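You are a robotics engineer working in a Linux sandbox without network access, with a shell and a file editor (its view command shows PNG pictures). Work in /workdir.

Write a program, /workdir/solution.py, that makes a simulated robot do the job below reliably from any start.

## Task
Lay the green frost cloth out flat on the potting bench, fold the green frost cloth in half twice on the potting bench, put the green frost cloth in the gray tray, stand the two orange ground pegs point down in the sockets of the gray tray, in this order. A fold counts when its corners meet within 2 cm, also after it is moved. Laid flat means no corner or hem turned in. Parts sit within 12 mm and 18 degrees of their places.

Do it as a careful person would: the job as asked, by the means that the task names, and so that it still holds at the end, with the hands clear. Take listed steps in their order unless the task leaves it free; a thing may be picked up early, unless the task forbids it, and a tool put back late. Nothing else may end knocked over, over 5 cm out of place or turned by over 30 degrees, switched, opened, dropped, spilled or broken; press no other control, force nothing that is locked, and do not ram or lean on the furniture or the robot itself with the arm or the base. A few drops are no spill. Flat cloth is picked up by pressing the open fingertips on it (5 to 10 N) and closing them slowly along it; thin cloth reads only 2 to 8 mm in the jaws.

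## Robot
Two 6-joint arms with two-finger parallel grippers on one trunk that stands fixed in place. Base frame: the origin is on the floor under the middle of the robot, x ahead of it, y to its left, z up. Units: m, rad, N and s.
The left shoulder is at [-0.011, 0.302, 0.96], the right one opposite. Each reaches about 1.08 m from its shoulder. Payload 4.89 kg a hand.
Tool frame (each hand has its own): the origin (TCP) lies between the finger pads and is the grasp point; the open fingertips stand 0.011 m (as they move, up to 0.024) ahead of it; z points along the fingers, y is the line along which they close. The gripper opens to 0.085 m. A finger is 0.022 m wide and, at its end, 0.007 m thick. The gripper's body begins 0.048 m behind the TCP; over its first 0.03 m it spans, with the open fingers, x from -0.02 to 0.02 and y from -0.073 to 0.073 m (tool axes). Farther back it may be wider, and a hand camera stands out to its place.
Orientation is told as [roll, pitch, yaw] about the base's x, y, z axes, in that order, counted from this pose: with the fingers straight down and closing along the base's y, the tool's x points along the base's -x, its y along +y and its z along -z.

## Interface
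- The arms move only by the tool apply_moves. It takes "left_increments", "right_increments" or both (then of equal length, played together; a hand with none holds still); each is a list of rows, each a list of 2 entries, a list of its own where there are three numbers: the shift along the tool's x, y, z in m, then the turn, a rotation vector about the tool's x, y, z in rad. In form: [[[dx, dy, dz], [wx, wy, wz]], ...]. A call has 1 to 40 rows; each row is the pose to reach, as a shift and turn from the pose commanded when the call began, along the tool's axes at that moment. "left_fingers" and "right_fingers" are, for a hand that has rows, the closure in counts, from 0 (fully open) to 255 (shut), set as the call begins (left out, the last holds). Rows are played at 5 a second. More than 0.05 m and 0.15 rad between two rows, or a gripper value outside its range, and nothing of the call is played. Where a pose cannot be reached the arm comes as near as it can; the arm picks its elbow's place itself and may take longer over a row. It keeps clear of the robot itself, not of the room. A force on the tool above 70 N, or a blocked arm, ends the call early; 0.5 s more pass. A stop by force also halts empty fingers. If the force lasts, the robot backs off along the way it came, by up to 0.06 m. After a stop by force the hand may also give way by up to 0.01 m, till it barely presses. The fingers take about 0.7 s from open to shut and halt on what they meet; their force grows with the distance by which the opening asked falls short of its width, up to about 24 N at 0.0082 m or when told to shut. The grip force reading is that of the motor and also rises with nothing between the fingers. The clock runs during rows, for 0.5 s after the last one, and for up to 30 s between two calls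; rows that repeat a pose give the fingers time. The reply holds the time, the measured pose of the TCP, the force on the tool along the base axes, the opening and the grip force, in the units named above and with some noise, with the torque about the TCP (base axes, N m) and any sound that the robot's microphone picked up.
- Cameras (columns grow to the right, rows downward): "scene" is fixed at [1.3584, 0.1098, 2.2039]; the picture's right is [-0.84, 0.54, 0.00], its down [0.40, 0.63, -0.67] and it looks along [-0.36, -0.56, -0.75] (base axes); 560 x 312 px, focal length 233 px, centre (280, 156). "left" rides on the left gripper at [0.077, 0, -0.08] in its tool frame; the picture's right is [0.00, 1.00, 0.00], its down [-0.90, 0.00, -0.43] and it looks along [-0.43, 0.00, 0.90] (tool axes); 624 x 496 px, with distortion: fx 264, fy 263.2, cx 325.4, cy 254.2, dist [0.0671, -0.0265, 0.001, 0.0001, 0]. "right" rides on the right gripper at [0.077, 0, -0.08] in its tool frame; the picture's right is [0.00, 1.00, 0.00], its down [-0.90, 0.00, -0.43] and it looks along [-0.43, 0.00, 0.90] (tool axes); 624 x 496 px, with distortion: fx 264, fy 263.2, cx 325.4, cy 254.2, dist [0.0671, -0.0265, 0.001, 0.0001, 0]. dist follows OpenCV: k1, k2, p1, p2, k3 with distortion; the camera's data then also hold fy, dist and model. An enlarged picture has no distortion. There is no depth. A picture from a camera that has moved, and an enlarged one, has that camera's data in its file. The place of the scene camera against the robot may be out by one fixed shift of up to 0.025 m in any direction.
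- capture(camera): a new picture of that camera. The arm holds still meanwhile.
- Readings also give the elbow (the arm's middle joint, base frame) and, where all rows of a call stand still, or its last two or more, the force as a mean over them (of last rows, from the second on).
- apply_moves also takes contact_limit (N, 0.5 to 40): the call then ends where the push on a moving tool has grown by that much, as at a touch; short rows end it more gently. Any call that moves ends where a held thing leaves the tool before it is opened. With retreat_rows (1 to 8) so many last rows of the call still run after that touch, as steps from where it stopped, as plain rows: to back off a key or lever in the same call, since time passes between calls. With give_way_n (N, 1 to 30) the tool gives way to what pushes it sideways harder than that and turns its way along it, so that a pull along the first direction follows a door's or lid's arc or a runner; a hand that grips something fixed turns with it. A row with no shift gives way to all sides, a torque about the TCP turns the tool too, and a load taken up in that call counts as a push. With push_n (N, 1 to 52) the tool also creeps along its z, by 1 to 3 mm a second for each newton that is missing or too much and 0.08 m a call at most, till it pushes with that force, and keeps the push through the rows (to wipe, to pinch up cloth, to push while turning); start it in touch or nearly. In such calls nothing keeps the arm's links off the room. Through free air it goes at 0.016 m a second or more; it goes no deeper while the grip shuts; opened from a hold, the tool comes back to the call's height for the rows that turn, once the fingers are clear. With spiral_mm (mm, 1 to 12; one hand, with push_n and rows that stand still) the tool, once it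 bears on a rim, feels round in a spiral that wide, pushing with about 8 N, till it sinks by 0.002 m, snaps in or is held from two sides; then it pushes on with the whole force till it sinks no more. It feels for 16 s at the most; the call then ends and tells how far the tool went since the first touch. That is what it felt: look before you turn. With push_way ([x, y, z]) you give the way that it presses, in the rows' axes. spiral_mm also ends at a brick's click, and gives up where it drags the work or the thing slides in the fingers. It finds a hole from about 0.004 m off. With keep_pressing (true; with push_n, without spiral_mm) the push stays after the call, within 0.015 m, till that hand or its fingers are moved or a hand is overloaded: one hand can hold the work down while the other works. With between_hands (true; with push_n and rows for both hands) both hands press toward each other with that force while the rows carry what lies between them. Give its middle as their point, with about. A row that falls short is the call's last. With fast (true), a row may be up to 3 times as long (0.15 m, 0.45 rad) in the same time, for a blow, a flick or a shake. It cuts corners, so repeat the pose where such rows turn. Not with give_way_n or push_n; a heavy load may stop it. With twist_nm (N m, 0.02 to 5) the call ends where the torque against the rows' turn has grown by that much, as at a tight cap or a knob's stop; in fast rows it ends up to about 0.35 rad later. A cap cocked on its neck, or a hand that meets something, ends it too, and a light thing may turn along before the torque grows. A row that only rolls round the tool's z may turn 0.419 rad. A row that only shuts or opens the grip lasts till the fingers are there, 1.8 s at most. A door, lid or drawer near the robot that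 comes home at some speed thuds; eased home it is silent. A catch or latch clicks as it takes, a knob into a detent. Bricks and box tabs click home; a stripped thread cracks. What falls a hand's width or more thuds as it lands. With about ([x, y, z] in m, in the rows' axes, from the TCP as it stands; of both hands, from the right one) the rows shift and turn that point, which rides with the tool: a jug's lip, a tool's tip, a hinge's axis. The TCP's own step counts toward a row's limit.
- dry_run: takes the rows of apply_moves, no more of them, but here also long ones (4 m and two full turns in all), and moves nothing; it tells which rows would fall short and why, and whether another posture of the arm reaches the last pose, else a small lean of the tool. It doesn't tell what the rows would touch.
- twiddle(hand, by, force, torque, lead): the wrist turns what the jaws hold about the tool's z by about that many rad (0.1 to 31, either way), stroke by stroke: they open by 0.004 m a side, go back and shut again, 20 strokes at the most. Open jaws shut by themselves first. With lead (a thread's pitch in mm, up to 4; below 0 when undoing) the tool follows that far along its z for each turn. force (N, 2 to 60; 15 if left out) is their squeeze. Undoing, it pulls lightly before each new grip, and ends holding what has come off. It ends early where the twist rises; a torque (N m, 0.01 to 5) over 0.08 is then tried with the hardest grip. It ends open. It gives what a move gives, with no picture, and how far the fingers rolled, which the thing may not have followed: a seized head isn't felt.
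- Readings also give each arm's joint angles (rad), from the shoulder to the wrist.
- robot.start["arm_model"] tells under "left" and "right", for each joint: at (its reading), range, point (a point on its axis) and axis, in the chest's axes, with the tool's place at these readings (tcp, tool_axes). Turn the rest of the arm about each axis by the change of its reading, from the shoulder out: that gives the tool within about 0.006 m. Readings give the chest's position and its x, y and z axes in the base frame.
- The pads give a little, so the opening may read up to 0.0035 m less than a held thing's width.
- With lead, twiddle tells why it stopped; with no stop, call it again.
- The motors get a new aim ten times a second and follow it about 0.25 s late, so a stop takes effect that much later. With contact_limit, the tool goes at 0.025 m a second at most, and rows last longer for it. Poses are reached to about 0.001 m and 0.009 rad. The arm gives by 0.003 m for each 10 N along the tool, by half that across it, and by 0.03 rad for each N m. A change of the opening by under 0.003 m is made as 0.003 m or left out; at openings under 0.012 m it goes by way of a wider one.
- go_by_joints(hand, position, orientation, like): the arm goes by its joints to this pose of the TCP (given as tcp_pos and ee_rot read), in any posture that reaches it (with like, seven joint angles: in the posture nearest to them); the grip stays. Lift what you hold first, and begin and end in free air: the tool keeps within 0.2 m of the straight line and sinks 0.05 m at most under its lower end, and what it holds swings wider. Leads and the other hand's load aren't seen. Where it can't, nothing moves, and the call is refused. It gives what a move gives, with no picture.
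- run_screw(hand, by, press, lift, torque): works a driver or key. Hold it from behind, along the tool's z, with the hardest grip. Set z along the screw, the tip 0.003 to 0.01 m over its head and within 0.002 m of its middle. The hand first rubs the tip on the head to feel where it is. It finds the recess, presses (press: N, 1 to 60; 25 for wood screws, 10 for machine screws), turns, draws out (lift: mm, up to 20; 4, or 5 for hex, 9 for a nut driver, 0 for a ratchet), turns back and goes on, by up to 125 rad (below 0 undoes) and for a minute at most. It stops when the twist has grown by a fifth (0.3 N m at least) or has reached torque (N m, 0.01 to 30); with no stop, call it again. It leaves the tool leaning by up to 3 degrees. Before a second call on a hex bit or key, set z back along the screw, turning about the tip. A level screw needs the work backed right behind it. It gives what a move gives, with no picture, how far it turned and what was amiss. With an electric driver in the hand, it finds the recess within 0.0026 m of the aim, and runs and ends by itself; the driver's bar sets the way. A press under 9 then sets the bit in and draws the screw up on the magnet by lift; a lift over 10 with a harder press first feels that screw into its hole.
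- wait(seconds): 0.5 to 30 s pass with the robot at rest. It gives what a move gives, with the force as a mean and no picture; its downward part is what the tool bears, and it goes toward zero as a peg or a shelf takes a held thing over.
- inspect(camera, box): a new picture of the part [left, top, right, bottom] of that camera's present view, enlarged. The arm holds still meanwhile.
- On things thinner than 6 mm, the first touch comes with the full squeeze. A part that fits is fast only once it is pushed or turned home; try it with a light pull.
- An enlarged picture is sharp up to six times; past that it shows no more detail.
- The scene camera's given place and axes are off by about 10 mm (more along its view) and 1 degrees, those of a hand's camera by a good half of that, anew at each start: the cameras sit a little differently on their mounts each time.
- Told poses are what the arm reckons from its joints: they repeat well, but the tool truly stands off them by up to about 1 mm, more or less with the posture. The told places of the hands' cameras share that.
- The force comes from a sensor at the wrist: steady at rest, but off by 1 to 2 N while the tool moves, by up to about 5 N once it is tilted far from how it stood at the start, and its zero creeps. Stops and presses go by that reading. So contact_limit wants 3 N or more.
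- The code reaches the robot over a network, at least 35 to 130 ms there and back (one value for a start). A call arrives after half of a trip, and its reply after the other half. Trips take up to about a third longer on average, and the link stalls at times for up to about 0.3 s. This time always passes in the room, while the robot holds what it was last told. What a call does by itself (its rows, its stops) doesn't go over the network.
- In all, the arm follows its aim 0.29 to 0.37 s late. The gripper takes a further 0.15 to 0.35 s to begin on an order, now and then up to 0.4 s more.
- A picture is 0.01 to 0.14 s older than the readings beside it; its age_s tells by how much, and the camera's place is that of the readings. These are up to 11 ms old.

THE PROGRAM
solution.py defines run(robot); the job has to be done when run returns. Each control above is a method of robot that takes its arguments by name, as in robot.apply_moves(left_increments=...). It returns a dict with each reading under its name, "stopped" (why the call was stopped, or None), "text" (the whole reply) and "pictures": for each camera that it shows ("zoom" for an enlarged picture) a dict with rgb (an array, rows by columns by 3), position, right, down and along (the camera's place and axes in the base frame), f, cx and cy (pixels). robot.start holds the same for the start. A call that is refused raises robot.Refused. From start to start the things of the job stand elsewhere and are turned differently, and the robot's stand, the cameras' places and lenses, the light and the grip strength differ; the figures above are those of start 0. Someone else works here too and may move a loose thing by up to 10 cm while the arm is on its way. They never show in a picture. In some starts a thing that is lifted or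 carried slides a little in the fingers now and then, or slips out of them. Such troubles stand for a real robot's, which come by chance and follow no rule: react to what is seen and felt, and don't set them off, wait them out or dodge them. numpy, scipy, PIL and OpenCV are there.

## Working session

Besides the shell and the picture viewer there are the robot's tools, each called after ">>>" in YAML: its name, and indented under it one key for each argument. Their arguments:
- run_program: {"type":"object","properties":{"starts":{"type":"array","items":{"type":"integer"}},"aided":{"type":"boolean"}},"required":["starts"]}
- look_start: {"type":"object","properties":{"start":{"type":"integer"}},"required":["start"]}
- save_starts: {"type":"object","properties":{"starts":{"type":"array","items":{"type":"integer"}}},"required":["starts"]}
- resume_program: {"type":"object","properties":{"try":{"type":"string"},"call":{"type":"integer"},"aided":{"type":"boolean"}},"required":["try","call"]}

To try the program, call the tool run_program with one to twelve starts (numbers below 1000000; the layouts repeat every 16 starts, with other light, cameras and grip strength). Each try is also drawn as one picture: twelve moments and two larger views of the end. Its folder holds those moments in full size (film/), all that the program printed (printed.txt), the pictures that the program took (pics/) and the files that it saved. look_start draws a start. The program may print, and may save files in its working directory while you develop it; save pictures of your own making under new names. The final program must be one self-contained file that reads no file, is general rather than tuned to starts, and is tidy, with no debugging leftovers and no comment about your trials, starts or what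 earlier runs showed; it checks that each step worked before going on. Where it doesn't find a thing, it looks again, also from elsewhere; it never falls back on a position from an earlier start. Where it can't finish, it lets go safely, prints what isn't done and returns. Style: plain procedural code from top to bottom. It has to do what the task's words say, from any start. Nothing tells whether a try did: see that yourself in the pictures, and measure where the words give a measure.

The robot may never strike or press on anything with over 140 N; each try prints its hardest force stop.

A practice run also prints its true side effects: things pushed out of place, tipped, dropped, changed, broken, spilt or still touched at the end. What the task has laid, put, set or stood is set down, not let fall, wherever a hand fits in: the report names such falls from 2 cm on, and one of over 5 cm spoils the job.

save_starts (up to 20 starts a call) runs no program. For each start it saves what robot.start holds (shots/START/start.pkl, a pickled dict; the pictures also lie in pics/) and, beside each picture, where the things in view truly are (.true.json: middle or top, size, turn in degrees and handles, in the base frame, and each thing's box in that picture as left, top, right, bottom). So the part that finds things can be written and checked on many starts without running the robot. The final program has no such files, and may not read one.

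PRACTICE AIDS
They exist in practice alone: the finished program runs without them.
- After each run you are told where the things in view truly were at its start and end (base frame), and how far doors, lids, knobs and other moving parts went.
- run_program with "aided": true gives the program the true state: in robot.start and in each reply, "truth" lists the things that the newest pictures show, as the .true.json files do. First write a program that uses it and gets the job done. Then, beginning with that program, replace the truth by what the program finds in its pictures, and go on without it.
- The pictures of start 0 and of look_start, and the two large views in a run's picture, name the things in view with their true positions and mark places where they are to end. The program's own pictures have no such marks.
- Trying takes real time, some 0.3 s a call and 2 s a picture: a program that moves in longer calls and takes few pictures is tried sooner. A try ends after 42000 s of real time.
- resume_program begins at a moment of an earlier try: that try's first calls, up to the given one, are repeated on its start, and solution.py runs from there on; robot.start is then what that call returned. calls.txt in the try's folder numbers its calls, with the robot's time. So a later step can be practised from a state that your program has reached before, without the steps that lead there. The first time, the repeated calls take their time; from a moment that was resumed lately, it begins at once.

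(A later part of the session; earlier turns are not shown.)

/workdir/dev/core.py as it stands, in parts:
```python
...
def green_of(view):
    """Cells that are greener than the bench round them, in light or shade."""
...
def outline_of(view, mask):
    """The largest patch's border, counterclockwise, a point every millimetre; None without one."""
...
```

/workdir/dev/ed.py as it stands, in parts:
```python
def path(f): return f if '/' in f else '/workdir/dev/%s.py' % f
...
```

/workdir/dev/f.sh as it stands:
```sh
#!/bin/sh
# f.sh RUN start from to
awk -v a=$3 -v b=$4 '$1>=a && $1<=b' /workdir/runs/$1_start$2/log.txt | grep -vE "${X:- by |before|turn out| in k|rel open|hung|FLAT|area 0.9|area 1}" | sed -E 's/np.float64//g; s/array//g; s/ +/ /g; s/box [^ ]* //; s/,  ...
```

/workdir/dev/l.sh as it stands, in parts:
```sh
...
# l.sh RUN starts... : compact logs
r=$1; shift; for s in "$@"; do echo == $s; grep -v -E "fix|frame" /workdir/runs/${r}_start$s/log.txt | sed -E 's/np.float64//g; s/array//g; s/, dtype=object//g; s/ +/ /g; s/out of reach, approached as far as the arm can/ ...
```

```bash
cd /workdir; dev/f.sh 108 67 569 724; dev/f.sh 108 69 299 490; dev/f.sh 108 71 409 627; dev/f.sh 108 75 409 597; dev/f.sh 108 75 751 1018; dev/f.sh 108 78 245 480; dev/f.sh 108 78 802 1019
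```

```text
 596 over open 1.0 [[-220,-171,4],[150,-180,6],[144,-625,3],[-223,-621,10]]
 610 pinch right 0.0 0.0029 k3 164 p3 p7
 626 pinch left 0.0 0.0013 k1 162 p4 p8
 638 pinch left 0.0 0.0029 k1 148 p4 p7
 644 hang open 0.1 [[-324,-219,12],[-290,-213,56],[-300,-654,33],[-307,-666,34]]
 662 over open 0.52 [[-307,-219,-29],[-285,-202,5],[-287,-655,1],[-282,-668,10]]
 662 FOLD sides [169. 446. 191. 477.] gaps [6,2,4,6] dent 22 area 0.494
 667 scoop left [-0.297 -0.217] beyond 0.020 0.9 0.0 1.0
 691 scooped 0.002 k0(-0,1,10) k1(-19,6,5)
 696 scoop left [-0.297 -0.219] beyond 0.015 0.9 0.0 1.0
 720 scooped 0.002 k0(0,0,8) k1(-21,6,5)
 724 RESULT False

 311 over open 0.99 [[-232,-174,6],[138,-187,4],[140,-625,2],[-232,-626,2]]
 322 pinch right 0.0 0.0024 k3 165 p4 p7
 334 pinch left 0.0 0.0019 k1 162 p4 p7
 340 hang open 0.07 [[-321,-205,30],[-308,-213,34],[-307,-658,31],[-309,-654,34]]
 357 over open 0.5 [[-308,-205,-4],[-302,-212,-6],[-284,-657,2],[-282,-658,3]]
 357 FOLD sides [183. 457. 186. 462.] gaps [7,3,2,5] dent 6 area 0.496
 362 scoop left [-0.294 -0.216] beyond 0.020 0.9 0.0 1.0
 383 scooped 0.0024 k0(4,-1,-22) k1(1,-1,-15)
 394 pinch right 0.012 0.0024 k1 163 p4 p8
 400 hang open 0.05 [[-202,-224,495],[-201,-235,495],[-185,-296,45],[-189,-299,54]]
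 400 span 0.150 [(0.0024,'k0(6,-0,-22) k1(-1,1,-14)'),(0.0024,'')]
 411 look 0.048 K [[-177,-239,163],[-183,-249,163],[-289,-297,2],[-285,-294,3]] d [ 12. 199. 5. 201.]
 428 over open 0.26 [[-303,-295,-10],[-301,-304,-2],[-289,-297,2],[-286,-293,3]]
 428 FOLD sides [234. 190. 210. 192.] gaps [14,1,4,1] dent 9 area 0.251
 428 F2 K [[-303,-295,-10],[-301,-304,-2],[-289,-297,2],[-286,-293,3]] max3 21 max2 19
 437 scoop left [-0.294 -0.306] beyond 0.017 0.9 0.0 1.0
 459 scooped 0.0032 k0(2,-1,-23) k1(5,-2,-15) k2(-10,-0,-3) k3(-15,-1,-8)
 464 scoop left [-0.294 -0.299] beyond 0.022 0.9 0.0 1.0
 486 scooped 0.0035 k0(8,0,-25) k1(10,-2,-18) k2(-6,0,-3) k3(-9,-0,-10)
 490 RESULT False

 447 over open 1.0 [[-244,-205,4],[131,-193,1],[147,-644,1],[-222,-657,10]]
 460 pinch right 0.0 0.0029 k3 164 p4 p8
 473 pinch left 0.0 0.0023 k0 172 p4 p9
 478 hang open 0.09 [[-320,-216,30],[-310,-216,30],[-321,-669,30],[-327,-667,31]]
 495 over open 0.5 [[-303,-215,-4],[-300,-214,-8],[-285,-669,1],[-281,-666,12]]
 495 FOLD sides [185. 451. 188. 459.] gaps [2,3,1,5] dent 8 area 0.496
 500 scoop left [-0.293 -0.226] beyond 0.016 0.9 0.0 1.0
 522 scooped 0.0023 k0(1,-1,-19) k1(-0,-0,-14)
 532 pinch right 0.012 0.0023 k1 166 p4 p8
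 538 hang open 0.04 [[-201,-230,495],[-200,-238,495],[-189,-289,45],[-194,-287,50]]
 538 span 0.155 [(0.0023,'k0(4,-1,-20) k1(-2,0,-14)'),(0.0023,'')]
 549 look 0.044 K [[-178,-241,162],[-182,-250,162],[-292,-293,1],[-288,-291,12]] d [ 10. 199. 12. 192.]
 565 over open 0.25 [[-306,-287,-2],[-304,-295,2],[-291,-291,1],[-289,-287,3]]
 565 FOLD sides [231. 189. 208. 186.] gaps [5,1,4,1] dent 10 area 0.250
 565 F2 K [[-306,-287,-2],[-304,-295,2],[-291,-291,1],[-289,-287,3]] max3 18 max2 17
 574 scoop left [-0.293 -0.304] beyond 0.019 0.9 0.0 1.0
 596 scooped 0.0036 k0(-1,1,-26) k1(1,-1,-20) k2(-11,1,-6) k3(-15,0,-12)
 602 scoop left [-0.293 -0.294] beyond 0.027 0.9 0.0 1.0
 624 scooped 0.0039 k0(7,0,-28) k1(8,-1,-24) k2(-5,1,-10) k3(-7,0,-16)
 627 RESULT False

 445 over open 1.0 [[-232,-177,1],[142,-178,5],[145,-614,20],[-223,-629,5]]
 469 pinch right 0.0 0.003 k2 167 p1 p4 9 12 31 2 2
 490 pinch left 0.0 0.0022 k1 169 p5 8 10 9 8 7
 496 hang open 0.1 [[-316,-250,29],[-301,-256,34],[-294,-695,34],[-313,-700,31]]
 514 over open 0.51 [[-306,-251,-8],[-304,-258,-8],[-286,-707,1],[-286,-704,6]]
 514 FOLD sides [173. 450. 191. 458.] gaps [2,5,2,4] dent 16 area 0.487
 520 scoop left [-0.294 -0.266] beyond 0.018 0.6 -0.4 0.0
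 542 scooped 0.0022 k0(7,-0,-24) k1(6,0,-14)
 554 STOP stopped in row 1 (right hand): the held thing left the tool; the commanded pose is now the measured one
 565 pinch right 0.012 0.0037 k1 168 p6 8 3 3 4 4
 570 hang open 0.05 [[-202,-223,495],[-201,-233,489],[-184,-234,52],[-205,-228,61]]
 570 span 0.155 [(0.0022,'k0(8,-1,-24) k1(5,0,-13)'),(0.0033,'')]
 582 look -0.010 K [[-177,-239,164],[-179,-249,158],[-295,-231,-1],[-287,-229,4]] d [ 12. 198. 10. 194.]
 597 over open 0.25 [[-313,-231,-26],[-311,-239,-16],[-296,-230,-10],[-295,-229,0]]
 597 FOLD sides [211. 192. 184. 191.] gaps [12,2,2,0] dent 14 area 0.226
 597 F2 K [[-313,-231,-26],[-311,-239,-16],[-296,-230,-10],[-295,-229,0]] max3 32 max2 19
 597 RESULT False

 787 over open 0.99 [[135,-612,1],[-231,-618,1],[-233,-165,3],[133,-170,11]]
 810 pinch right 0.0 0.0033 k1 168 p3 p6 5 32 4 4 3
 834 pinch left 0.0 0.0033 k2 169 p5 8 8 5 14 6
 839 hang open 0.12 [[-312,-706,32],[-325,-707,35],[-330,-256,30],[-303,-256,31]]
 858 over open 0.5 [[-286,-707,1],[-284,-708,2],[-305,-254,-4],[-295,-256,-17]]
 858 FOLD sides [179. 445. 187. 456.] gaps [5,3,1,2] dent 11 area 0.481
 864 scoop left [-0.294 -0.267] beyond 0.017 0.6 -0.4 0.0
 885 scooped 0.003 k2(7,-0,-21) k3(4,0,-18)
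 906 pinch right 0.012 0.0104 k3 170 p4 p9 11 9 9 10 8
 912 hang open 0.05 [[-212,-244,44],[-221,-222,56],[-200,-224,491],[-199,-231,493]]
 912 span 0.160 [(0.0022,'k2(8,-0,-21) k3(2,1,-17)'),(0.0022,'')]
 923 look -0.013 K [[-295,-245,-13],[-291,-229,-1],[-177,-239,161],[-181,-247,162]] d [ 20. 198. 9. 209.]
 939 over open 0.26 [[-294,-241,-16],[-295,-225,-1],[-303,-227,-6],[-308,-241,18]]
 939 FOLD sides [251. 189. 192. 202.] gaps [30,4,2,1] dent 18 area 0.237
 939 F2 K [[-294,-241,-16],[-295,-225,-1],[-303,-227,-6],[-308,-241,18]] max3 37 max2 21
 947 scoop left [-0.294 -0.245] beyond 0.029 0.6 -0.4 0.0
 968 scooped 0.0033 k0(3,26,18) k1(-10,1,-20) k2(20,1,-22) k3(15,-1,-12)
 974 scoop left [-0.294 -0.232] beyond 0.036 0.6 -0.4 0.0
 999 scooped 0.0044 k0(8,23,21) k1(-1,1,-18) k2(9,1,-6) k3(25,-2,-13)
 1006 in 0.0044 k1(-1,1,-19) k2(11,0,-7) k3(26,-2,-13)
 1016 RESULT True
 1018 tray K [[-18,-150,1],[-112,79,18],[-136,62,18],[-115,61,32]] max3 248 max2 248
 1018 TRAY sides [285. 154. 140. 282.] gaps [12,7,30,28] dent 55 area 0.253
 1018 VERDICT False

 256 over open 0.99 [[159,-184,1],[-201,-158,12],[-250,-603,1],[124,-632,3]]
 267 pinch right 0.0 0.0024 k2 167 p4 p7
 282 pinch left 0.0 0.0027 k1 164 p3 p6
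 288 hang open 0.07 [[-310,-216,32],[-327,-222,36],[-317,-670,32],[-315,-668,30]]
 305 over open 0.51 [[-303,-213,-9],[-304,-223,8],[-282,-670,2],[-283,-668,1]]
 305 FOLD sides [186. 453. 189. 456.] gaps [6,2,3,4] dent 8 area 0.498
 310 scoop left [-0.295 -0.229] beyond 0.016 0.9 0.0 1.0
 332 scooped 0.0024 k0(-2,1,-19) k1(1,0,-17)
 343 STOP stopped in row 3 (right hand): the held thing left the tool; the commanded pose is now the measured one
 343 pinch right 0.012 0.0 k0 167 p4 p7
 355 pinch right 0.016 0.0027 k1 152 p4 p8
 361 hang open 0.06 [[-199,-237,499],[-200,-234,494],[-200,-278,50],[-188,-269,43]]
 361 span 0.139 [(0.0024,'k0(-2,1,-18) k1(4,-0,-17)'),(0.0024,'')]
 372 look 0.026 K [[-183,-246,165],[-179,-243,160],[-292,-276,2],[-296,-273,-1]] d [ 7. 197. 6. 203.]
 388 over open 0.26 [[-313,-275,9],[-303,-272,-10],[-293,-275,2],[-296,-273,-1]]
 388 FOLD sides [226. 195. 233. 190.] gaps [2,2,1,25] dent 21 area 0.254
 388 F2 K [[-313,-275,9],[-303,-272,-10],[-293,-275,2],[-296,-273,-1]] max3 22 max2 20
 396 scoop left [-0.295 -0.289] beyond 0.021 0.9 0.0 1.0
 428 scooped 0.0035 k0(11,0,-22) k1(2,1,-29) k2(-10,1,-10) k3(-10,2,-14)
 434 scoop left [-0.295 -0.284] beyond 0.030 0.9 0.0 1.0
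 461 scooped 0.0041 k0(14,-0,-25) k1(9,2,-34) k2(-7,1,-14) k3(-6,2,-18)
 469 in 0.0041 k0(14,-0,-23) k1(9,1,-33) k2(-7,1,-12) k3(-7,2,-18)
 478 RESULT True
 480 tray K [[-118,81,30],[-129,81,18],[-108,87,21],[-115,95,18]] max3 22 max2 22
 480 TRAY sides [268. 112. 172. 216.] gaps [30,8,30,1] dent 24 area 0.196
 480 VERDICT False

 829 over open 0.99 [[214,-632,1],[-150,-697,1],[-226,-252,1],[137,-191,12]]
 843 pinch right 0.0 0.0024 k1 161 p3 p7
 858 pinch left 0.0 0.0019 k2 166 p3 p7
 864 hang open 0.14 [[-279,-678,39],[-314,-666,34],[-332,-219,31],[-283,-236,37]]
 881 over open 0.5 [[-277,-679,1],[-282,-668,9],[-302,-216,-4],[-291,-230,-17]]
 881 FOLD sides [185. 453. 176. 466.] gaps [5,14,0,6] dent 14 area 0.485
 886 scoop left [-0.295 -0.229] beyond 0.012 0.9 0.0 1.0
 909 scooped 0.0024 k2(-3,0,-18) k3(5,1,-8)
 924 pinch right 0.012 0.0041 k3 158 p4 p8
 930 hang open 0.05 [[-191,-274,32],[-193,-264,43],[-201,-231,496],[-200,-236,486]]
 930 span 0.146 [(0.0019,'k2(0,-1,-18) k3(4,0,-8)'),(0.0035,'')]
 941 look 0.033 K [[-276,-283,1],[-276,-277,1],[-184,-247,163],[-182,-253,154]] d [ 6. 189. 11. 182.]
 956 over open 0.27 [[-277,-283,1],[-277,-276,2],[-305,-278,-14],[-297,-280,7]]
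 956 FOLD sides [241. 189. 253. 163.] gaps [10,1,2,10] dent 16 area 0.262
 956 F2 K [[-277,-283,1],[-277,-276,2],[-305,-278,-14],[-297,-280,7]] max3 32 max2 28
 965 scoop left [-0.295 -0.291] beyond 0.018 0.9 0.0 1.0
 987 scooped 0.0024 k0(-19,9,16) k1(-23,12,13) k2(2,1,-21) k3(-6,0,-15)
 993 scoop left [-0.295 -0.288] beyond 0.020 0.9 0.0 1.0
 1015 scooped 0.0024 k0(-17,8,18) k1(-21,10,15) k2(5,1,-21) k3(-5,-0,-18)
 1019 RESULT False
```

```bash
cd /workdir; cat > dev/t30.py <<'EOF'
import re, glob, sys, numpy as np
def over(k):
    d = -284 - k[0]
    return np.hypot(d, k[2]) if d > 0 and k[2] < 0 else d + (0 if k[2] < 8 else 23 - np.sqrt(max(23**2 - k[2]**2, 0)))
for r in sys.argv[1:]:
    for f in sorted(glob.glob('/workdir/runs/%s_start*/log.txt' % r)):
        s = int(re.findall(r'start(\d+)', f)[0]); L = open(f).read().split('\n'); out = None
        for i, l in enumerate(L):
            if ' look ' in l:
                K = np.array(eval(re.search(r'K (\S+)', l).group(1))); low = np.argsort(K[:, 2])[:2]; up = np.argsort(K[:, 2])[2:]
                by = ''.join(x.split()[2][0] for x in L[i-2:i] if ' by ' in x)
                out = '%s %d L%d t%s %s side %s low %s' % (r, s, s % 16, l.split()[0], by, l.split()[2], [round(over(K[j])) for j in low])
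            elif out and ' F2 ' in l:
                K = np.array(eval(re.search(r'K (\S+)', l).group(1)))
                out += ' -> %s up %s dy %d max %s' % ([round(over(K[j])) for j in low], [round(over(K[j])) for j in up], K[up, 1].mean() - K[low, 1].mean(), l.split()[-3])
            elif out and 'scooped' in l: out += ' ' + l.split()[2][4:]
            elif out and 'RESULT' in l and 'False' in l: print(out, 'RF'); out = None
            elif out and ' tray K' in l: out += ' T' + l.split()[-3]
            elif out and 'VERDICT' in l: print(out, l.split()[-1]); out = None
EOF
python3 dev/t30.py 105 108; cat dev/v.sh
```

```text
105 51 L3 t417 lr side 0.048 low [4, 3] -> [6, 5] up [32, 28] dy -1 max 28 36 44 T39 False
105 53 L5 t336 lr side 0.025 low [18, 22] -> [19, 23] up [20, 22] dy 5 max 28 41 T11 True
105 53 L5 t1153 lr side 0.019 low [18, 17] -> [21, 20] up [20, 22] dy -1 max 14 43 T9 True
105 55 L7 t982 lr side 0.016 low [21, 23] -> [22, 23] up [25, 25] dy 0 max 23 43 T12 True
105 56 L8 t854 lr side 0.018 low [24, 20] -> [26, 21] up [18, 24] dy 5 max 18 39 T9 True
105 56 L8 t1335 lr side 0.044 low [19, 18] -> [19, 19] up [21, 27] dy 0 max 12 39 T11 True
105 57 L9 t765 lr side 0.023 low [11, 16] -> [12, 16] up [25, 28] dy -2 max 18 44 T19 True
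105 59 L11 t973 lr side -0.002 low [16, 10] -> [17, 13] up [22, 26] dy -3 max 25 39 T20 False
105 61 L13 t380 lr side 0.026 low [17, 14] -> [17, 14] up [21, 17] dy 0 max 22 41 T10 True
105 61 L13 t1210 lr side 0.040 low [11, 14] -> [15, 17] up [21, 24] dy 1 max 23 41 T6 False
105 62 L14 t366 lr side 0.029 low [16, 17] -> [16, 17] up [19, 20] dy 3 max 20 41 T8 True
105 62 L14 t955 lr side 0.032 low [17, 14] -> [17, 13] up [25, 23] dy 1 max 18 41 T9 True
105 63 L15 t498 lr side 0.018 low [18, 18] -> [21, 20] up [18, 24] dy 2 max 14 43 T10 True
108 64 L0 t539 lr side 0.045 low [6, 13] -> [7, 15] up [12, 21] dy 21 max 44 32 32 RF
108 64 L0 t1262 lr side 0.030 low [18, 16] -> [18, 16] up [23, 26] dy 1 max 25 41 T11 False
108 64 L0 t3107 lr side 0.043 low [2, 14] -> [3, 8] up [20, 25] dy -4 max 24 32 35 RF
108 65 L1 t1944 lr side 0.055 low [-14, -11] -> [-10, -7] up [24, 20] dy 7 max 35 23 23 RF
108 66 L2 t727 lr side 0.026 low [21, 22] -> [23, 24] up [22, 26] dy 1 max 13 41 T10 True
108 67 L3 t1127 lr side 0.043 low [9, 8] -> [10, 12] up [26, 28] dy -4 max 19 36 4 T16 True
108 69 L5 t411 lr side 0.048 low [5, 1] -> [5, 2] up [17, 21] dy -4 max 21 32 35 RF
108 69 L5 t955 lr side 0.013 low [18, 15] -> [18, 16] up [17, 20] dy -1 max 14 45 T11 True
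108 71 L7 t549 lr side 0.044 low [8, 7] -> [7, 5] up [20, 22] dy -2 max 18 36 39 RF
108 71 L7 t1176 lr side 0.046 low [9, 3] -> [10, 5] up [23, 22] dy 0 max 18 39 T15 True
108 73 L9 t560 lr side 0.004 low [18, 21] -> [20, 23] up [22, 27] dy -5 max 22 4 T12 True
108 74 L10 t434 lr side 0.045 low [17, 15] -> [17, 15] up [18, 24] dy -1 max 10 44 T11 True
108 75 L11 t582 lr side -0.010 low [11, 3] -> [16, 11] up [31, 39] dy -5 max 32 RF
108 75 L11 t923 lr side -0.013 low [17, 7] -> [19, 11] up [20, 33] dy -1 max 37 33 44 T248 False
108 75 L11 t2542 lr side 0.008 low [16, 12] -> [19, 20] up [22, 32] dy -3 max 26 59 T16 True
108 77 L13 t1035 lr side 0.021 low [18, 21] -> [20, 24] up [25, 28] dy 0 max 26 4 T11 True
108 78 L14 t372 lr side 0.026 low [12, 8] -> [12, 9] up [21, 31] dy 0 max 22 35 41 T22 False
108 78 L14 t941 lr side 0.033 low [-8, -8] -> [-7, -7] up [13, 25] dy 0 max 32 24 24 RF
108 78 L14 t1510 lr side 0.031 low [13, 9] -> [13, 10] up [23, 25] dy 0 max 16 35 41 T12 True
108 79 L15 t422 lr side 0.020 low [19, 16] -> [21, 19] up [22, 23] dy 1 max 8 44 T10 True
#!/bin/sh
# v.sh RUNGLOB pattern cols height : equal-height montage
cd /workdir; python3 - "$@" <<'P'
import sys, glob, re, os, cv2, numpy as np
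run, pat, cols, H = sys.argv[1], sys.argv[2], int(sys.argv[3]), int(sys.argv[4])
ds = sorted(glob.glob('runs/%s_start*' % run), key=lambda d: (d[:8], int(re.search(r'start(\d+)', d).group(1))))
if len(sys.argv) > 5: ds = [d for d in ds if re.search(r'start(\d+)', d).group(1) in sys.argv[5].split(',')]
rows = []
for d in ds:
    ims = []
    for f in sorted(glob.glob(d+'/*.jpg')):
        if re.search(pat, os.path.basename(f)):
            im = cv2.imread(f); im = cv2.resize(im, (im.shape[1]*H//im.shape[0], H), interpolation=cv2.INTER_AREA)
            cv2.putText(im, d[5:8]+'/'+f.split('_start')[1][:-4], (3, 13), 0, 0.42, (0, 255, 255), 1); ims.append(im)
    rows.append(ims)
if cols < 0: rows = [sum(rows, [])]; cols = -cols
rows = [np.hstack(r[i:i+cols]) for r in rows for i in range(0, len(r), cols)]
W = max(r.shape[1] for r in rows)
out = np.vstack([np.pad(r, ((0, 0), (0, W-r.shape[1]), (0, 0))) for r in rows]); cv2.imwrite('dev/m.png', out); print(out.shape)
P
```

```bash
cd /workdir; cat > dev/t31.py <<'EOF'
import re, glob, sys, numpy as np, cv2
sys.path.insert(0, '/workdir/dev'); exec(open('/workdir/dev/core.py').read())
exec(open('/workdir/dev/t30.py').read().split('for r in')[0])
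for r in sys.argv[1:]:
    for d in sorted(glob.glob('/workdir/runs/%s_start*' % r)):
        pics = sorted(glob.glob(d + '/*_low.jpg'), key=lambda f: int(f.split('/')[-1].split('_')[0]))
        looks = [l for l in open(d + '/log.txt') if ' look ' in l]
        for i, l in enumerate(looks):
            K = np.array(eval(re.search(r'K (\S+)', l).group(1))); low = np.argsort(K[:, 2])[:2]; res = []
            for f in pics[2*i:2*i+2]:
                rgb = cv2.imread(f)[..., ::-1][::-1, ::-1].transpose(1, 0, 2).copy()
                yel = cv2.dilate(((rgb[..., 0] > 200) & (rgb[..., 1] > 200) & (rgb[..., 2] < 110)).astype(np.uint8), np.ones((5, 5)))
                rgb = cv2.inpaint(rgb, yel, 3, cv2.INPAINT_TELEA)
                v = SimpleNamespace(rgb=rgb, shown=rgb.sum(-1) > 20, cell=0.0006, corner=np.array([-0.284 + 0.018 - 0.085, 0]))
                line = outline_of(v, green_of(v) * (np.arange(rgb.shape[1]) < 160))
                y = line[:, 1].max()
                res.append([round((-0.284 - line[(line[:, 1] > y - b) & (line[:, 1] < y - a), 0].min()) * 1000) for a, b in ((0, 0.025), (0.04, 0.06))])
            print(d[14:], 'true', [round(over(K[j])) for j in low], K[low][:, [0, 2]].tolist(), 'seen', res)
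EOF
python3 dev/t31.py 105 108; dev/v.sh 108 low -8 190 64,65,66,69,71,78
```

```text
105_start51 true [4, 3] [[-288, 1], [-284, 12]] seen [[8, 5], [5, 4]]
105_start53 true [18, 22] [[-292, -16], [-304, -8]] seen [[10, 9], [18, 16]]
105_start53 true [18, 17] [[-297, -13], [-298, -10]] seen [[5, 7], [13, 14]]
105_start55 true [21, 23] [[-297, -16], [-305, -9]] seen [[15, 12], [16, 17]]
105_start56 true [24, 20] [[-305, -12], [-301, -10]] seen [[17, 12], [19, 20]]
105_start56 true [19, 18] [[-301, -9], [-302, 3]] seen [[15, 18], [20, 17]]
105_start57 true [11, 16] [[-295, -1], [-300, -1]] seen [[17, 15], [14, 12]]
105_start59 true [16, 10] [[-295, -12], [-291, 12]] seen [[22, 19], [15, 14]]
105_start61 true [17, 14] [[-290, -16], [-298, -1]] seen [[17, 18], [14, 15]]
105_start61 true [11, 14] [[-291, -9], [-298, 0]] seen [[12, 18], [14, 14]]
105_start62 true [16, 17] [[-290, -15], [-299, -8]] seen [[12, 17], [12, 15]]
105_start62 true [17, 14] [[-292, -15], [-298, 0]] seen [[18, 18], [16, 16]]
105_start63 true [18, 18] [[-302, -4], [-302, -2]] seen [[18, 17], [18, 15]]
108_start64 true [6, 13] [[-290, 1], [-297, 3]] seen [[9, 17], [10, 20]]
108_start64 true [18, 16] [[-296, -13], [-300, -3]] seen [[18, 15], [20, 20]]
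108_start64 true [2, 14] [[-286, 1], [-286, 20]] seen [[17, 11], [12, 9]]
108_start65 true [-14, -11] [[-270, 1], [-273, 1]] seen [[-10, -14], [-9, -15]]
108_start66 true [21, 22] [[-305, -4], [-306, -3]] seen [[21, 18], [18, 18]]
108_start67 true [9, 8] [[-293, 1], [-292, 2]] seen [[15, 13], [9, 8]]
108_start69 true [5, 1] [[-289, 2], [-285, 3]] seen [[8, 9], [6, 6]]
108_start69 true [18, 15] [[-296, -14], [-295, -10]] seen [[15, 12], [15, 18]]
108_start71 true [8, 7] [[-292, 1], [-288, 12]] seen [[16, 14], [14, 10]]
108_start71 true [9, 3] [[-293, 1], [-286, 8]] seen [[12, 11], [11, 7]]
108_start73 true [18, 21] [[-291, -17], [-301, -12]] seen [[8, 8], [12, 14]]
108_start74 true [17, 15] [[-299, -9], [-297, -7]] seen [[18, 16], [15, 15]]
108_start75 true [11, 3] [[-295, -1], [-287, 4]] seen [[15, 17], [12, 14]]
108_start75 true [17, 7] [[-295, -13], [-291, -1]] seen [[22, 15], [11, 11]]
108_start75 true [16, 12] [[-294, -12], [-294, 10]] seen [[21, 19], [14, 15]]
108_start77 true [18, 21] [[-294, -15], [-305, -4]] seen [[17, 18], [18, 17]]
108_start78 true [12, 8] [[-296, -1], [-292, 2]] seen [[15, 14], [15, 13]]
108_start78 true [-8, -8] [[-276, 1], [-276, 1]] seen [[-3, -7], [-4, -9]]
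108_start78 true [13, 9] [[-297, -1], [-293, 1]] seen [[15, 18], [16, 15]]
108_start79 true [19, 16] [[-302, -5], [-300, -3]] seen [[17, 16], [17, 16]]
(570, 1520, 3)
```

```bash
cd /workdir; ls runs/108_start65 | grep -v jpg; g(){ grep -B${2:-3} -A1 -iE "passed its limit" runs/108_start$1/calls.txt | cut -c1-260; }; g 65; echo; g 73; echo; g 75; head -c 600 runs/108_start65/calls.txt
```

```text
calls.txt
film.png
log.txt
printed.txt
solution.py


1 2.6 s apply_moves
2 2.6 s capture
3 15.3 s apply_moves
4 17.6 s apply_moves
5 19.6 s apply_moves
6 22.3 s apply_moves
7 22.4 s capture
8 22.5 s capture
9 27.1 s apply_moves
10 27.1 s capture
11 27.2 s capture
12 29.8 s apply_moves
13 29.8 s capture
14 29.9 s capture
15 34.1 s apply_moves
16 34.2 s capture
17 34.2 s capture
18 37.0 s apply_moves
19 37.1 s capture
20 37.2 s capture
21 40.6 s apply_moves
22 40.7 s inspect
23 43.0 s apply_moves
24 46.9 s apply_moves
25 48.2 s apply_moves
26 50.0 s apply_moves
27 53.8 s apply_moves
28 56.2 s apply_moves
29 56.2 s inspect
30 58.5 s apply_moves
31 
```

```bash
cd /workdir; for s in 65 73 75; do grep -B2 -A2 "passed its limit" runs/108_start$s/log.txt | sed -E 's/np.float64//g; s/array//g; s/ +/ /g' | cut -c1-130; done
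```

```text
 593 area 0.72
 611 pinch right 0.016 0.0017 k3 13 p0 p3 5 6 6 6 2
 631 STOP stopped in row 1 (right hand): the force on the tool passed its limit at 71 N (the readings are from after the
 631 pinch right 0.015 0.0017 k3 13 p0 p3 4 6 5 3 1
 644 pinch left 0.016 0.0 k0 39 p3 p6
--
 1810 slide [-0.219 -0.296] [-0.028 0. ] [-0.8 0.3 0. ] [3.0, -3.0, 5.3] p4 p8
 1817 over open 0.92 [[-8,-137,7],[-300,-228,-77],[-241,-657,1],[115,-549,1]]
 1832 STOP stopped in row 1 (right hand): the force on the tool passed its limit at 80 N (the readings are from after the
 1836 pinch right 0.0 0.0023 k3 156 p4 3 2 3 2 2
 1848 pinch left 0.0 0.0023 k1 154 p4 p8
--
 2180 area 0.40
 2203 pinch right 0.016 0.0017 k0 22 p0 p3 4 7 7 6 6
 2221 STOP stopped in row 1 (right hand): the force on the tool passed its limit at 89 N (the readings are from after the
 2224 pinch right 0.015 0.0017 k0 10 p3 4 4 5 6 2
 2236 pinch left 0.016 0.002 k3 23 p3 p7
--
 2472 over open 0.86 [[99,-553,1],[-228,-644,5],[-286,-226,-92],[-24,-141,10]]
 2504 pinch right 0.0 0.0 k1 155 p2 p6 13 52 0 0 0
 2515 STOP stopped in row 1 (right hand): the force on the tool passed its limit at 102 N (the readings are from after th
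 2524 pinch right 0.0 0.0023 k1 146 p2 p7 3 1 1 3 4
 2536 pinch left 0.0 0.0009 k2 152 p4 p8
 423 slide [-0.218 -0.362] [-0.05 0. ] [-0.8 0.3 0. ] [2.6, -1.8, 6.8] p4 p7
 430 over open 0.99 [[65,-186,1],[-301,-237,7],[-243,-678,1],[122,-617,10]]
 443 STOP stopped in row 1 (right hand): the force on the tool passed its limit at 86 N (the readings are from after the
 454 pinch right 0.0 0.0026 k3 167 p3 p6 5 3 4 3 2
 465 pinch left 0.0 0.002 k1 154 p4 p7
 309 over open 0.76 [[26,-204,3],[-215,-200,12],[-218,-601,1],[113,-542,13]]
 309 area 0.77
 325 STOP stopped in row 1 (right hand): the force on the tool passed its limit at 72 N (the readings are from after the
 332 pinch right 0.016 0.003 k2 26 p1 p4 6 8 7 2 0
 357 pinch left 0.016 0.003 k1 12 p3 p6 8 11 7 9 9
```

```bash
cd /workdir; dev/v.sh 108 tray -6 260; X=zzz dev/f.sh 108 67 1140 1296 | grep -vE "before|scooped"
```

```text
(780, 1560, 3)
 1144 over open 0.26 [[-294,-288,1],[-296,-286,2],[-310,-288,-4],[-310,-295,9]]
 1144 FOLD sides [232. 192. 205. 184.] gaps [5,1,3,1] dent 8 area 0.246
 1144 F2 K [[-294,-288,1],[-296,-286,2],[-310,-288,-4],[-310,-295,9]] max3 19 max2 17
 1153 scoop left [-0.297 -0.305] beyond 0.017 0.9 0.0 1.0
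 1184 scoop left [-0.297 -0.297] beyond 0.023 0.9 0.0 1.0
 1215 hung open 0.1 [[156,-49,382],[154,-49,385],[142,-60,391],[143,-63,391]]
 1215 hung K [[156,-49,382],[154,-49,385],[142,-60,391],[143,-63,391]] max3 21 max2 19
 1215 in 0.004 k0(-10,1,-13) k1(-10,1,-17) k2(4,1,-28) k3(6,-2,-27)
 1224 RESULT True
 1227 tray K [[-101,106,18],[-100,103,19],[-110,100,18],[-107,96,29]] max3 16 max2 12
 1227 TRAY sides [237. 188. 224. 162.] gaps [7,1,3,2] dent 11 area 0.243
 1227 VERDICT True
 1230 heads [(0.0),(0.0)]
 1235 peg left [-0.226 0.072] [-0. -1.] (0.6,0.0)
 1244 peg grip left [-0.226 0.096 0.026 1.571 -0.6 0. ] level 0.0123 0.0112
 1252 slant 0.6 0.5500000000000003
 1252 ring 0.0 [0.0018 0.0006]
 1257 seated [-0.1425 0.0704 0.0175] 0.0108
 1263 heads [(0.73),(0.0)]
 1267 peg left [-0.226 -0.07 ] [0. 1.] (0.6,0.0)
 1277 peg grip left [-0.226 -0.095 0.026 -1.571 -0.6 0. ] level 0.0123 0.0112
 1284 slant 0.6 0.4900000000000002
 1284 ring 0.0 [0.0024 0.0012]
 1289 seated [-0.1235 -0.0489 0.0193] 0.0108
 1296 heads [(0.68),(0.73)]
 1296 PEGS
```

View /workdir/dev/m.png

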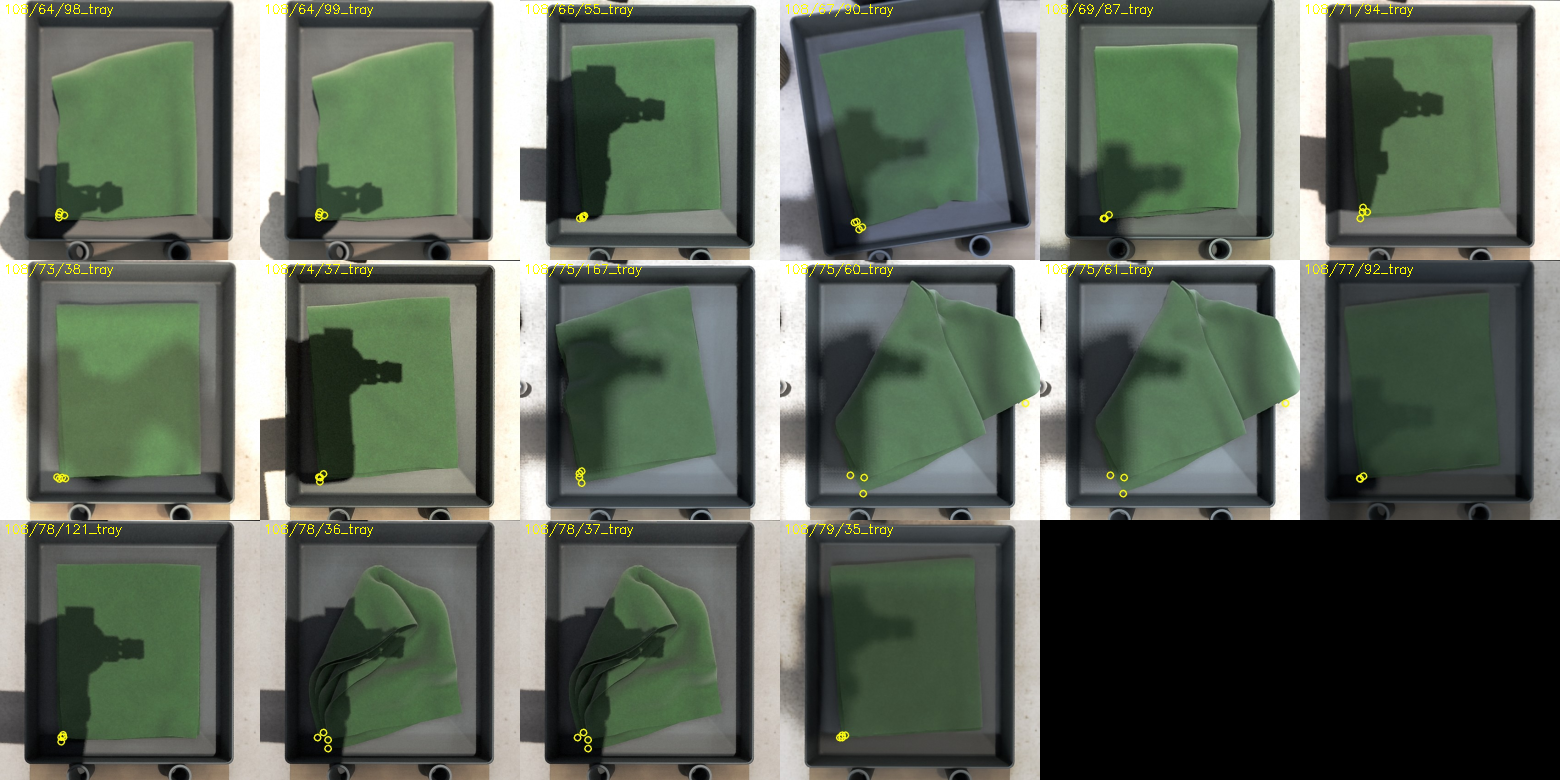

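```bash
cd /workdir; python3 - <<'EOF'
import glob, cv2, numpy as np
fs = sorted(glob.glob('runs/108_start67/*_over.jpg'), key=lambda f: int(f.split('/')[-1].split('_')[0]))
ts = [l.split()[0] for l in open('runs/108_start67/log.txt') if ' over ' in l]
ims = []
for f, t in zip(fs, ts):
    im = cv2.imread(f); im = cv2.resize(im, None, fx=0.28, fy=0.28, interpolation=cv2.INTER_AREA); cv2.putText(im, f.split('/')[-1][:3] + ' t' + t, (3, 13), 0, 0.42, (0, 0, 255), 1); ims.append(im)
ims += [ims[0] * 0] * (-len(ims) % 8)
cv2.imwrite('dev/m.png', np.vstack([np.hstack(ims[i:i+8]) for i in range(0, len(ims), 8)]))
fs = sorted(glob.glob('runs/108_start67/*_hang.jpg'), key=lambda f: int(f.split('/')[-1].split('_')[0]))
ims = []
for f in fs:
    im = cv2.resize(cv2.imread(f), (239, 220), interpolation=cv2.INTER_AREA); cv2.putText(im, f.split('/')[-1][:3], (3, 13), 0, 0.42, (0, 0, 255), 1); ims.append(im)
ims += [ims[0] * 0] * (-len(ims) % 6)
a = cv2.imread('dev/m.png'); b = np.vstack([np.hstack(ims[i:i+6]) for i in range(0, len(ims), 6)])
cv2.imwrite('dev/m.png', b); print(b.shape)
EOF
```

```text
(660, 1434, 3)
```

View /workdir/dev/m.png

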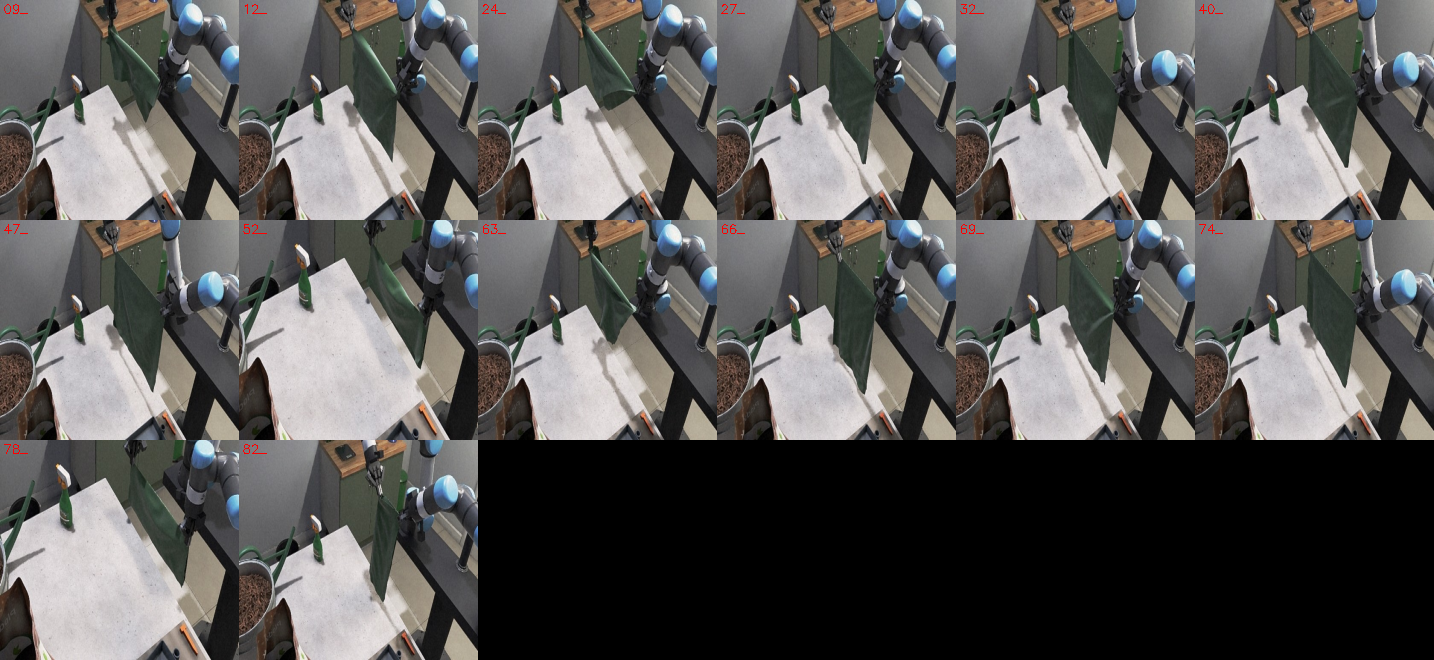

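```bash
cd /workdir; X=zzz dev/f.sh 108 67 724 850; for s in 71 74 79; do tail -n 22 runs/108_start$s/log.txt | grep -E "slide|seated|grip" | cut -c1-110; done
```

```text
 724 RESULT False
 730 over open 0.52 [[-301,-223,-34],[-281,-205,11],[-287,-655,1],[-282,-668,9]]
 730 area 0.49
 741 slide [-0.151 -0.279] [0.078 0.016] [ 0. -0. 0.] [-4.0,-1.1,8.6] p4 p9
 745 over open 0.53 [[-244,-179,1],[-195,-170,10],[-281,-608,1],[-279,-621,10]]
 745 area 0.52
 756 slide [-0.12 -0.559] [ 0.09 -0.011] [-0. -0.1 -0. ] [-5.4,-0.3,11.7] p4 p9
 760 over open 0.52 [[-243,-226,1],[-197,-205,11],[-184,-649,1],[-177,-661,9]]
 760 area 0.52
 773 pinch right 0.035 0.0023 k1 132 p4 p7
 791 tail (([-0.219,-0.278]),(-0.3)) k0 167
 801 pinch left 0.016 0.002 k2 13 p4 p8
 820 span 0.454 [(0.002,'k2 14',0),(0.0032,'k0 175',0)] [-0.4,3.3,-0.4]
 820 hang open 0.17 [[-267,-629,356],[-181,-576,335],[-180,-199,486],[-160,-365,199]]
 834 over open 0.56 [[-275,-656,1],[-185,-556,7],[-279,-189,64],[0,-350,8]]
 834 tips [(([ 0.001,-0.348]),(0.312),(-1.8))]
 844 pinch right 0.016 0.0023 k3 14 p4 p7

 1258 peg grip left [-0.225  0.094  0.026  1.571 -0.6    0.   ] level 0.0153 0.0
 1279    slide [-0.193  0.04 ] [-0.034  0.   ] [ 0. -0.  0.] [2.7, 1.0, 6.7] p3 p8
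 1296 peg grip left [-0.224  0.054  0.026  1.518 -0.6    0.   ] level 0.0123 0.0109
 1305 seated [-0.157   0.0619  0.0654] 0.0109
 1311 seated [-0.1554  0.0614  0.0202] 0.0109
 1329 peg grip left [-0.229 -0.092  0.026 -1.047 -0.6    0.   ] level 0.0122 0.0112
 1340 seated [-0.1566 -0.0566  0.0147] 0.0109
  513 peg grip left [-0.226  0.094  0.026  1.571 -0.6    0.   ] level 0.0235 0.0364
  533    slide [-0.198  0.05 ] [-0.029 -0.   ] [ 0. -0.  0.] [2.1, 0.1, 7.0] p3 p8
  554 peg grip left [-0.226  0.061  0.026  1.623 -0.6    0.   ] level 0.0121 0.0112
  565 seated [-0.1569  0.0608  0.0154] 0.0108
  589 peg grip left [-0.226 -0.095  0.026 -1.571 -0.6    0.   ] level 0.0120 0.0108
  601 seated [-0.1586 -0.0589  0.0215] 0.0108
  505 peg grip left [-0.226  0.096  0.026  1.571 -0.6    0.   ] level 0.0124 0.0112
  516 seated [-0.1562  0.0617  0.0179] 0.0109
  537 peg grip left [-0.226 -0.093  0.026 -1.571 -0.6    0.   ] level 0.0123 0.0
  557    slide [-0.212 -0.02 ] [-0.015  0.   ] [ 0. -0.  0.] [2.5, -1.2, 6.8] p3 p6
  577 peg grip right [-0.226 -0.031  0.026 -1.571 -0.6    0.   ] level 0.0129 0.0112
  589 seated [-0.1566 -0.056   0.0157] 0.0109
```

```bash
cd /workdir; X='tail|tips|turn out|area' W=100 dev/f.sh 108 65 230 800 | awk '!s[$2$3$4$5]++' ; grep -h " side " runs/105_start49/log.txt runs/105_start57/log.txt runs/105_start48/log.txt; head -30 dev/mock5.py
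```

```text
 237 over open 0.46 [[-214,-185,1],[-146,-192,16],[-192,-618,3],[-209,-628,12]]
 258 pinch right 0.016 0.002 k3 14 p-1 p2 p2 p4 7 9 7 5 2
 271 pinch left 0.016 0.0 k0 36 p4 p7
 282 STOP stopped in row 3 (left hand): the held thing left the tool; the commanded pose is now the 
 282 pinch left 0.021 0.0 k0 40 p3 p7
 304 pinch left 0.026 0.0 k0 43 p4 p6 11 12 12 10 9
 332 pinch left 0.026 0.002 k0 38 p4 p7 11 12 11 9 7
 344 span 0.410 [(0.002,'k0 43',88),(0.002,'k3 15',-90)] [0.0,4.2,-4.4]
 344 hang open 0.2 [[-178,-221,456],[-103,-320,175],[-170,-634,463],[-171,-636,475]]
 352 away open 0.53 [[-61,-216,5],[-251,-338,1],[-72,-610,24],[-68,-605,34]]
 363 over open 0.57 [[-19,-170,1],[-251,-338,1],[-42,-619,10],[-45,-613,15]]
 386 over open 0.61 [[-16,-183,1],[-251,-338,1],[-39,-617,1],[0,-634,1]]
 411 over open 0.61 [[-16,-183,1],[-251,-338,1],[-39,-616,1],[0,-632,1]]
 425 slide [-0.044 -0.264] [ 0.068 -0.003] [-0.1 -0.6 -0.4] [-4.3,3.2,6.1] p2 p8
 429 over open 0.62 [[35,-192,1],[-225,-332,1],[-39,-616,1],[-4,-636,1]]
 450 slide [-0.026 -0.553] [ 0.088 -0.013] [ 0. -0.7 0.1] [-4.1,3.8,4.2] p7 p6
 454 over open 0.75 [[36,-195,1],[-225,-332,1],[-37,-615,1],[86,-645,1]]
 464 slide [ 0.02 -0.275] [0.09 0.012] [-0. -0.4 -0.2] [-2.7,-0.1,2.3] p5
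 468 over open 0.74 [[128,-189,1],[-153,-303,1],[-43,-616,1],[89,-637,1]]
 488 pinch right 0.016 0.0023 k2 95 p2 p2 p5 8 10 9 7 6
 501 pinch left 0.016 0.0023 k1 63 p2 p5
 519 span 0.402 [(0.0023,'k1 65',-92),(0.002,'k2 119',-90)] [0.4,5.0,-6.1]
 519 hang open 0.12 [[-170,-209,219],[-195,-247,461],[-183,-602,375],[-171,-617,261]]
 528 away open 0.59 [[-298,-200,9],[-74,-234,19],[-135,-591,4],[-253,-603,3]]
 538 over open 0.65 [[-299,-200,-3],[-73,-227,15],[-136,-591,3],[-253,-603,3]]
 549 over open 0.68 [[-278,-173,1],[-54,-193,10],[-132,-574,2],[-248,-602,3]]
 564 slide [-0.043 -0.515] [ 0.06 -0.026] [ 0. -0.7 0. ] [-2.4,4.5,6.2] p6 p9
 568 over open 0.69 [[-262,-215,1],[-42,-218,10],[-74,-604,2],[-200,-630,3]]
 579 over open 0.71 [[-263,-215,1],[-8,-179,18],[-73,-603,2],[-200,-630,3]]
 589 slide [ 0.004 -0.241] [ 0.061 -0.014] [-0. -0.4 -0.2] [-3.7,3.7,10.3] p4 p9
 593 over open 0.73 [[-196,-177,1],[62,-193,22],[-79,-592,2],[-200,-626,3]]
 611 pinch right 0.016 0.0017 k3 13 p0 p3 5 6 6 6 2
 631 pinch right 0.015 0.0017 k3 13 p0 p3 4 6 5 3 1
 712 span 0.415 [(0.002,'k0 30',88),(0.0017,'k3 13',-90)] [-0.3,4.6,-5.2]
 712 hang open 0.07 [[-168,-203,471],[-154,-155,146],[-171,-597,111],[-170,-623,481]]
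 720 away open 0.68 [[-55,-209,18],[-298,-160,-81],[-296,-574,-129],[-62,-603,34]]
 731 over open 0.71 [[-5,-168,1],[-298,-160,-81],[-296,-575,-129],[-48,-612,1]]
 782 slide [-0.261 -0.225] [ 0. -0.046] [-0.5 0.3 0. ] [0.9,1.8,5.4] p4 p7
 790 over open 0.69 [[-24,-165,1],[-307,-225,-95],[-296,-576,-129],[-48,-612,1]]

  258 side [-0.076 -0.111] -0.3
  960 side [-0.162 -0.119] -4.0
  759 side [-0.138 -0.137] -0.0
exec(open('/workdir/dev/mock.py').read().split("if __name__")[0])
import re
for n in map(int, sys.argv[1:]):
    begin(n); r = []; D.thick = 0
    note = lambda *a: r.append(re.sub(r"\(0.002, '', ", '', ' '.join(map(str, a)))[:32]) if re.search('no stance|side|span|turn out', str(a[0])) else None
    def kite():
        G.polys = []; G.poly = rect(-0.2, -0.05, -0.3, -0.55); pick_corner('right', corners_of(overview())[0])
        G.poly = [(-0.235, -0.25), (-0.19, -0.35), (-0.1, -0.35), (-0.12, -0.23)]; G.pulls = 4; take_tail(); S.turn = {h: np.pi/2 for h in HANDS}
    kite(); G.spans = [0.345, 0.43]; G.polys = [rect(-0.25, 0.0, -0.2, -0.56)]; r.append(('LS', spread(PLUMB, 0.6))); free_left()
    kite(); G.spans = [0.55, 0.345, 0.43]
    G.polys = [[(-0.264, -0.21), (-0.264, -0.73), (0.0, -0.53), (-0.04, -0.47), (0.0, -0.42)], rect(-0.25, 0.0, -0.2, -0.56)]; r.append(('LS2', spread(PLUMB, 0.6))); free_left()
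    G.polys = []; G.poly = rect(-0.22, 0.1, -0.19, -0.56); take_hem(near_hem(overview())); G.spans = [0.345, 0.43]; G.polys = [rect(-0.25, 0.0, -0.2, -0.56)]; r.append(('LS3', spread(0.0, 0.41))); free_left()
    report(n, re.sub(r' +', ' ', str(r)))
```

```bash
cd /workdir; cat dev/pic.py; python3 dev/pic.py 108 ' side ' 0 7 230 64 65 71 75 78; grep -h -B1 " side " runs/108_start65/log.txt runs/105_start49/log.txt runs/105_start57/log.txt | grep over
```

```text
"""pic.py RUN regex offset cols height starts...: the picture saved last before (or offset after) each log line that matches"""
import glob,re,cv2,sys,numpy as np
run,pat,off,cols,H=sys.argv[1],sys.argv[2],int(sys.argv[3]),int(sys.argv[4]),int(sys.argv[5]); ims=[]
for s in sys.argv[6:]:
    d='/workdir/runs/%s_start%s'%(run,s)
    fs=sorted(glob.glob(d+'/*_over.jpg'), key=lambda f:int(f.split('/')[-1].split('_')[0])); k=-1
    for l in open(d+'/log.txt'):
        if re.match(r' *\d+ over open',l): k+=1
        if re.search(pat,l) and 0<=k+off<len(fs):
            im=cv2.imread(fs[k+off]); im=cv2.resize(im,(H*6//5,H),interpolation=cv2.INTER_AREA); cv2.putText(im,'%s t%s'%(s,l.split()[0]),(3,13),0,.45,(0,255,255)); ims.append(im)
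n=len(ims); ims+=[np.zeros_like(ims[0])]*(-len(ims)%cols)
cv2.imwrite('/workdir/dev/m.png',np.vstack([np.hstack(ims[i:i+cols]) for i in range(0,len(ims),cols)])); print(n)
13
 1131 over open 0.36 [[-208,-606,1],[-187,-248,7],[-69,-213,256],[-96,-468,17]]
 1316 over open 0.35 [[-165,-331,2],[-72,-227,256],[-190,-178,2],[-170,-552,1]]
 2832 over open 0.3 [[-91,-245,218],[-40,-351,2],[-194,-552,1],[-193,-266,1]]
  258 over open 0.21 [[-40,-161,213],[-11,-218,1],[-69,-504,1],[-90,-396,5]]
  960 over open 0.34 [[-159,-125,14],[-118,-465,19],[-75,-325,5],[-24,-147,206]]
```

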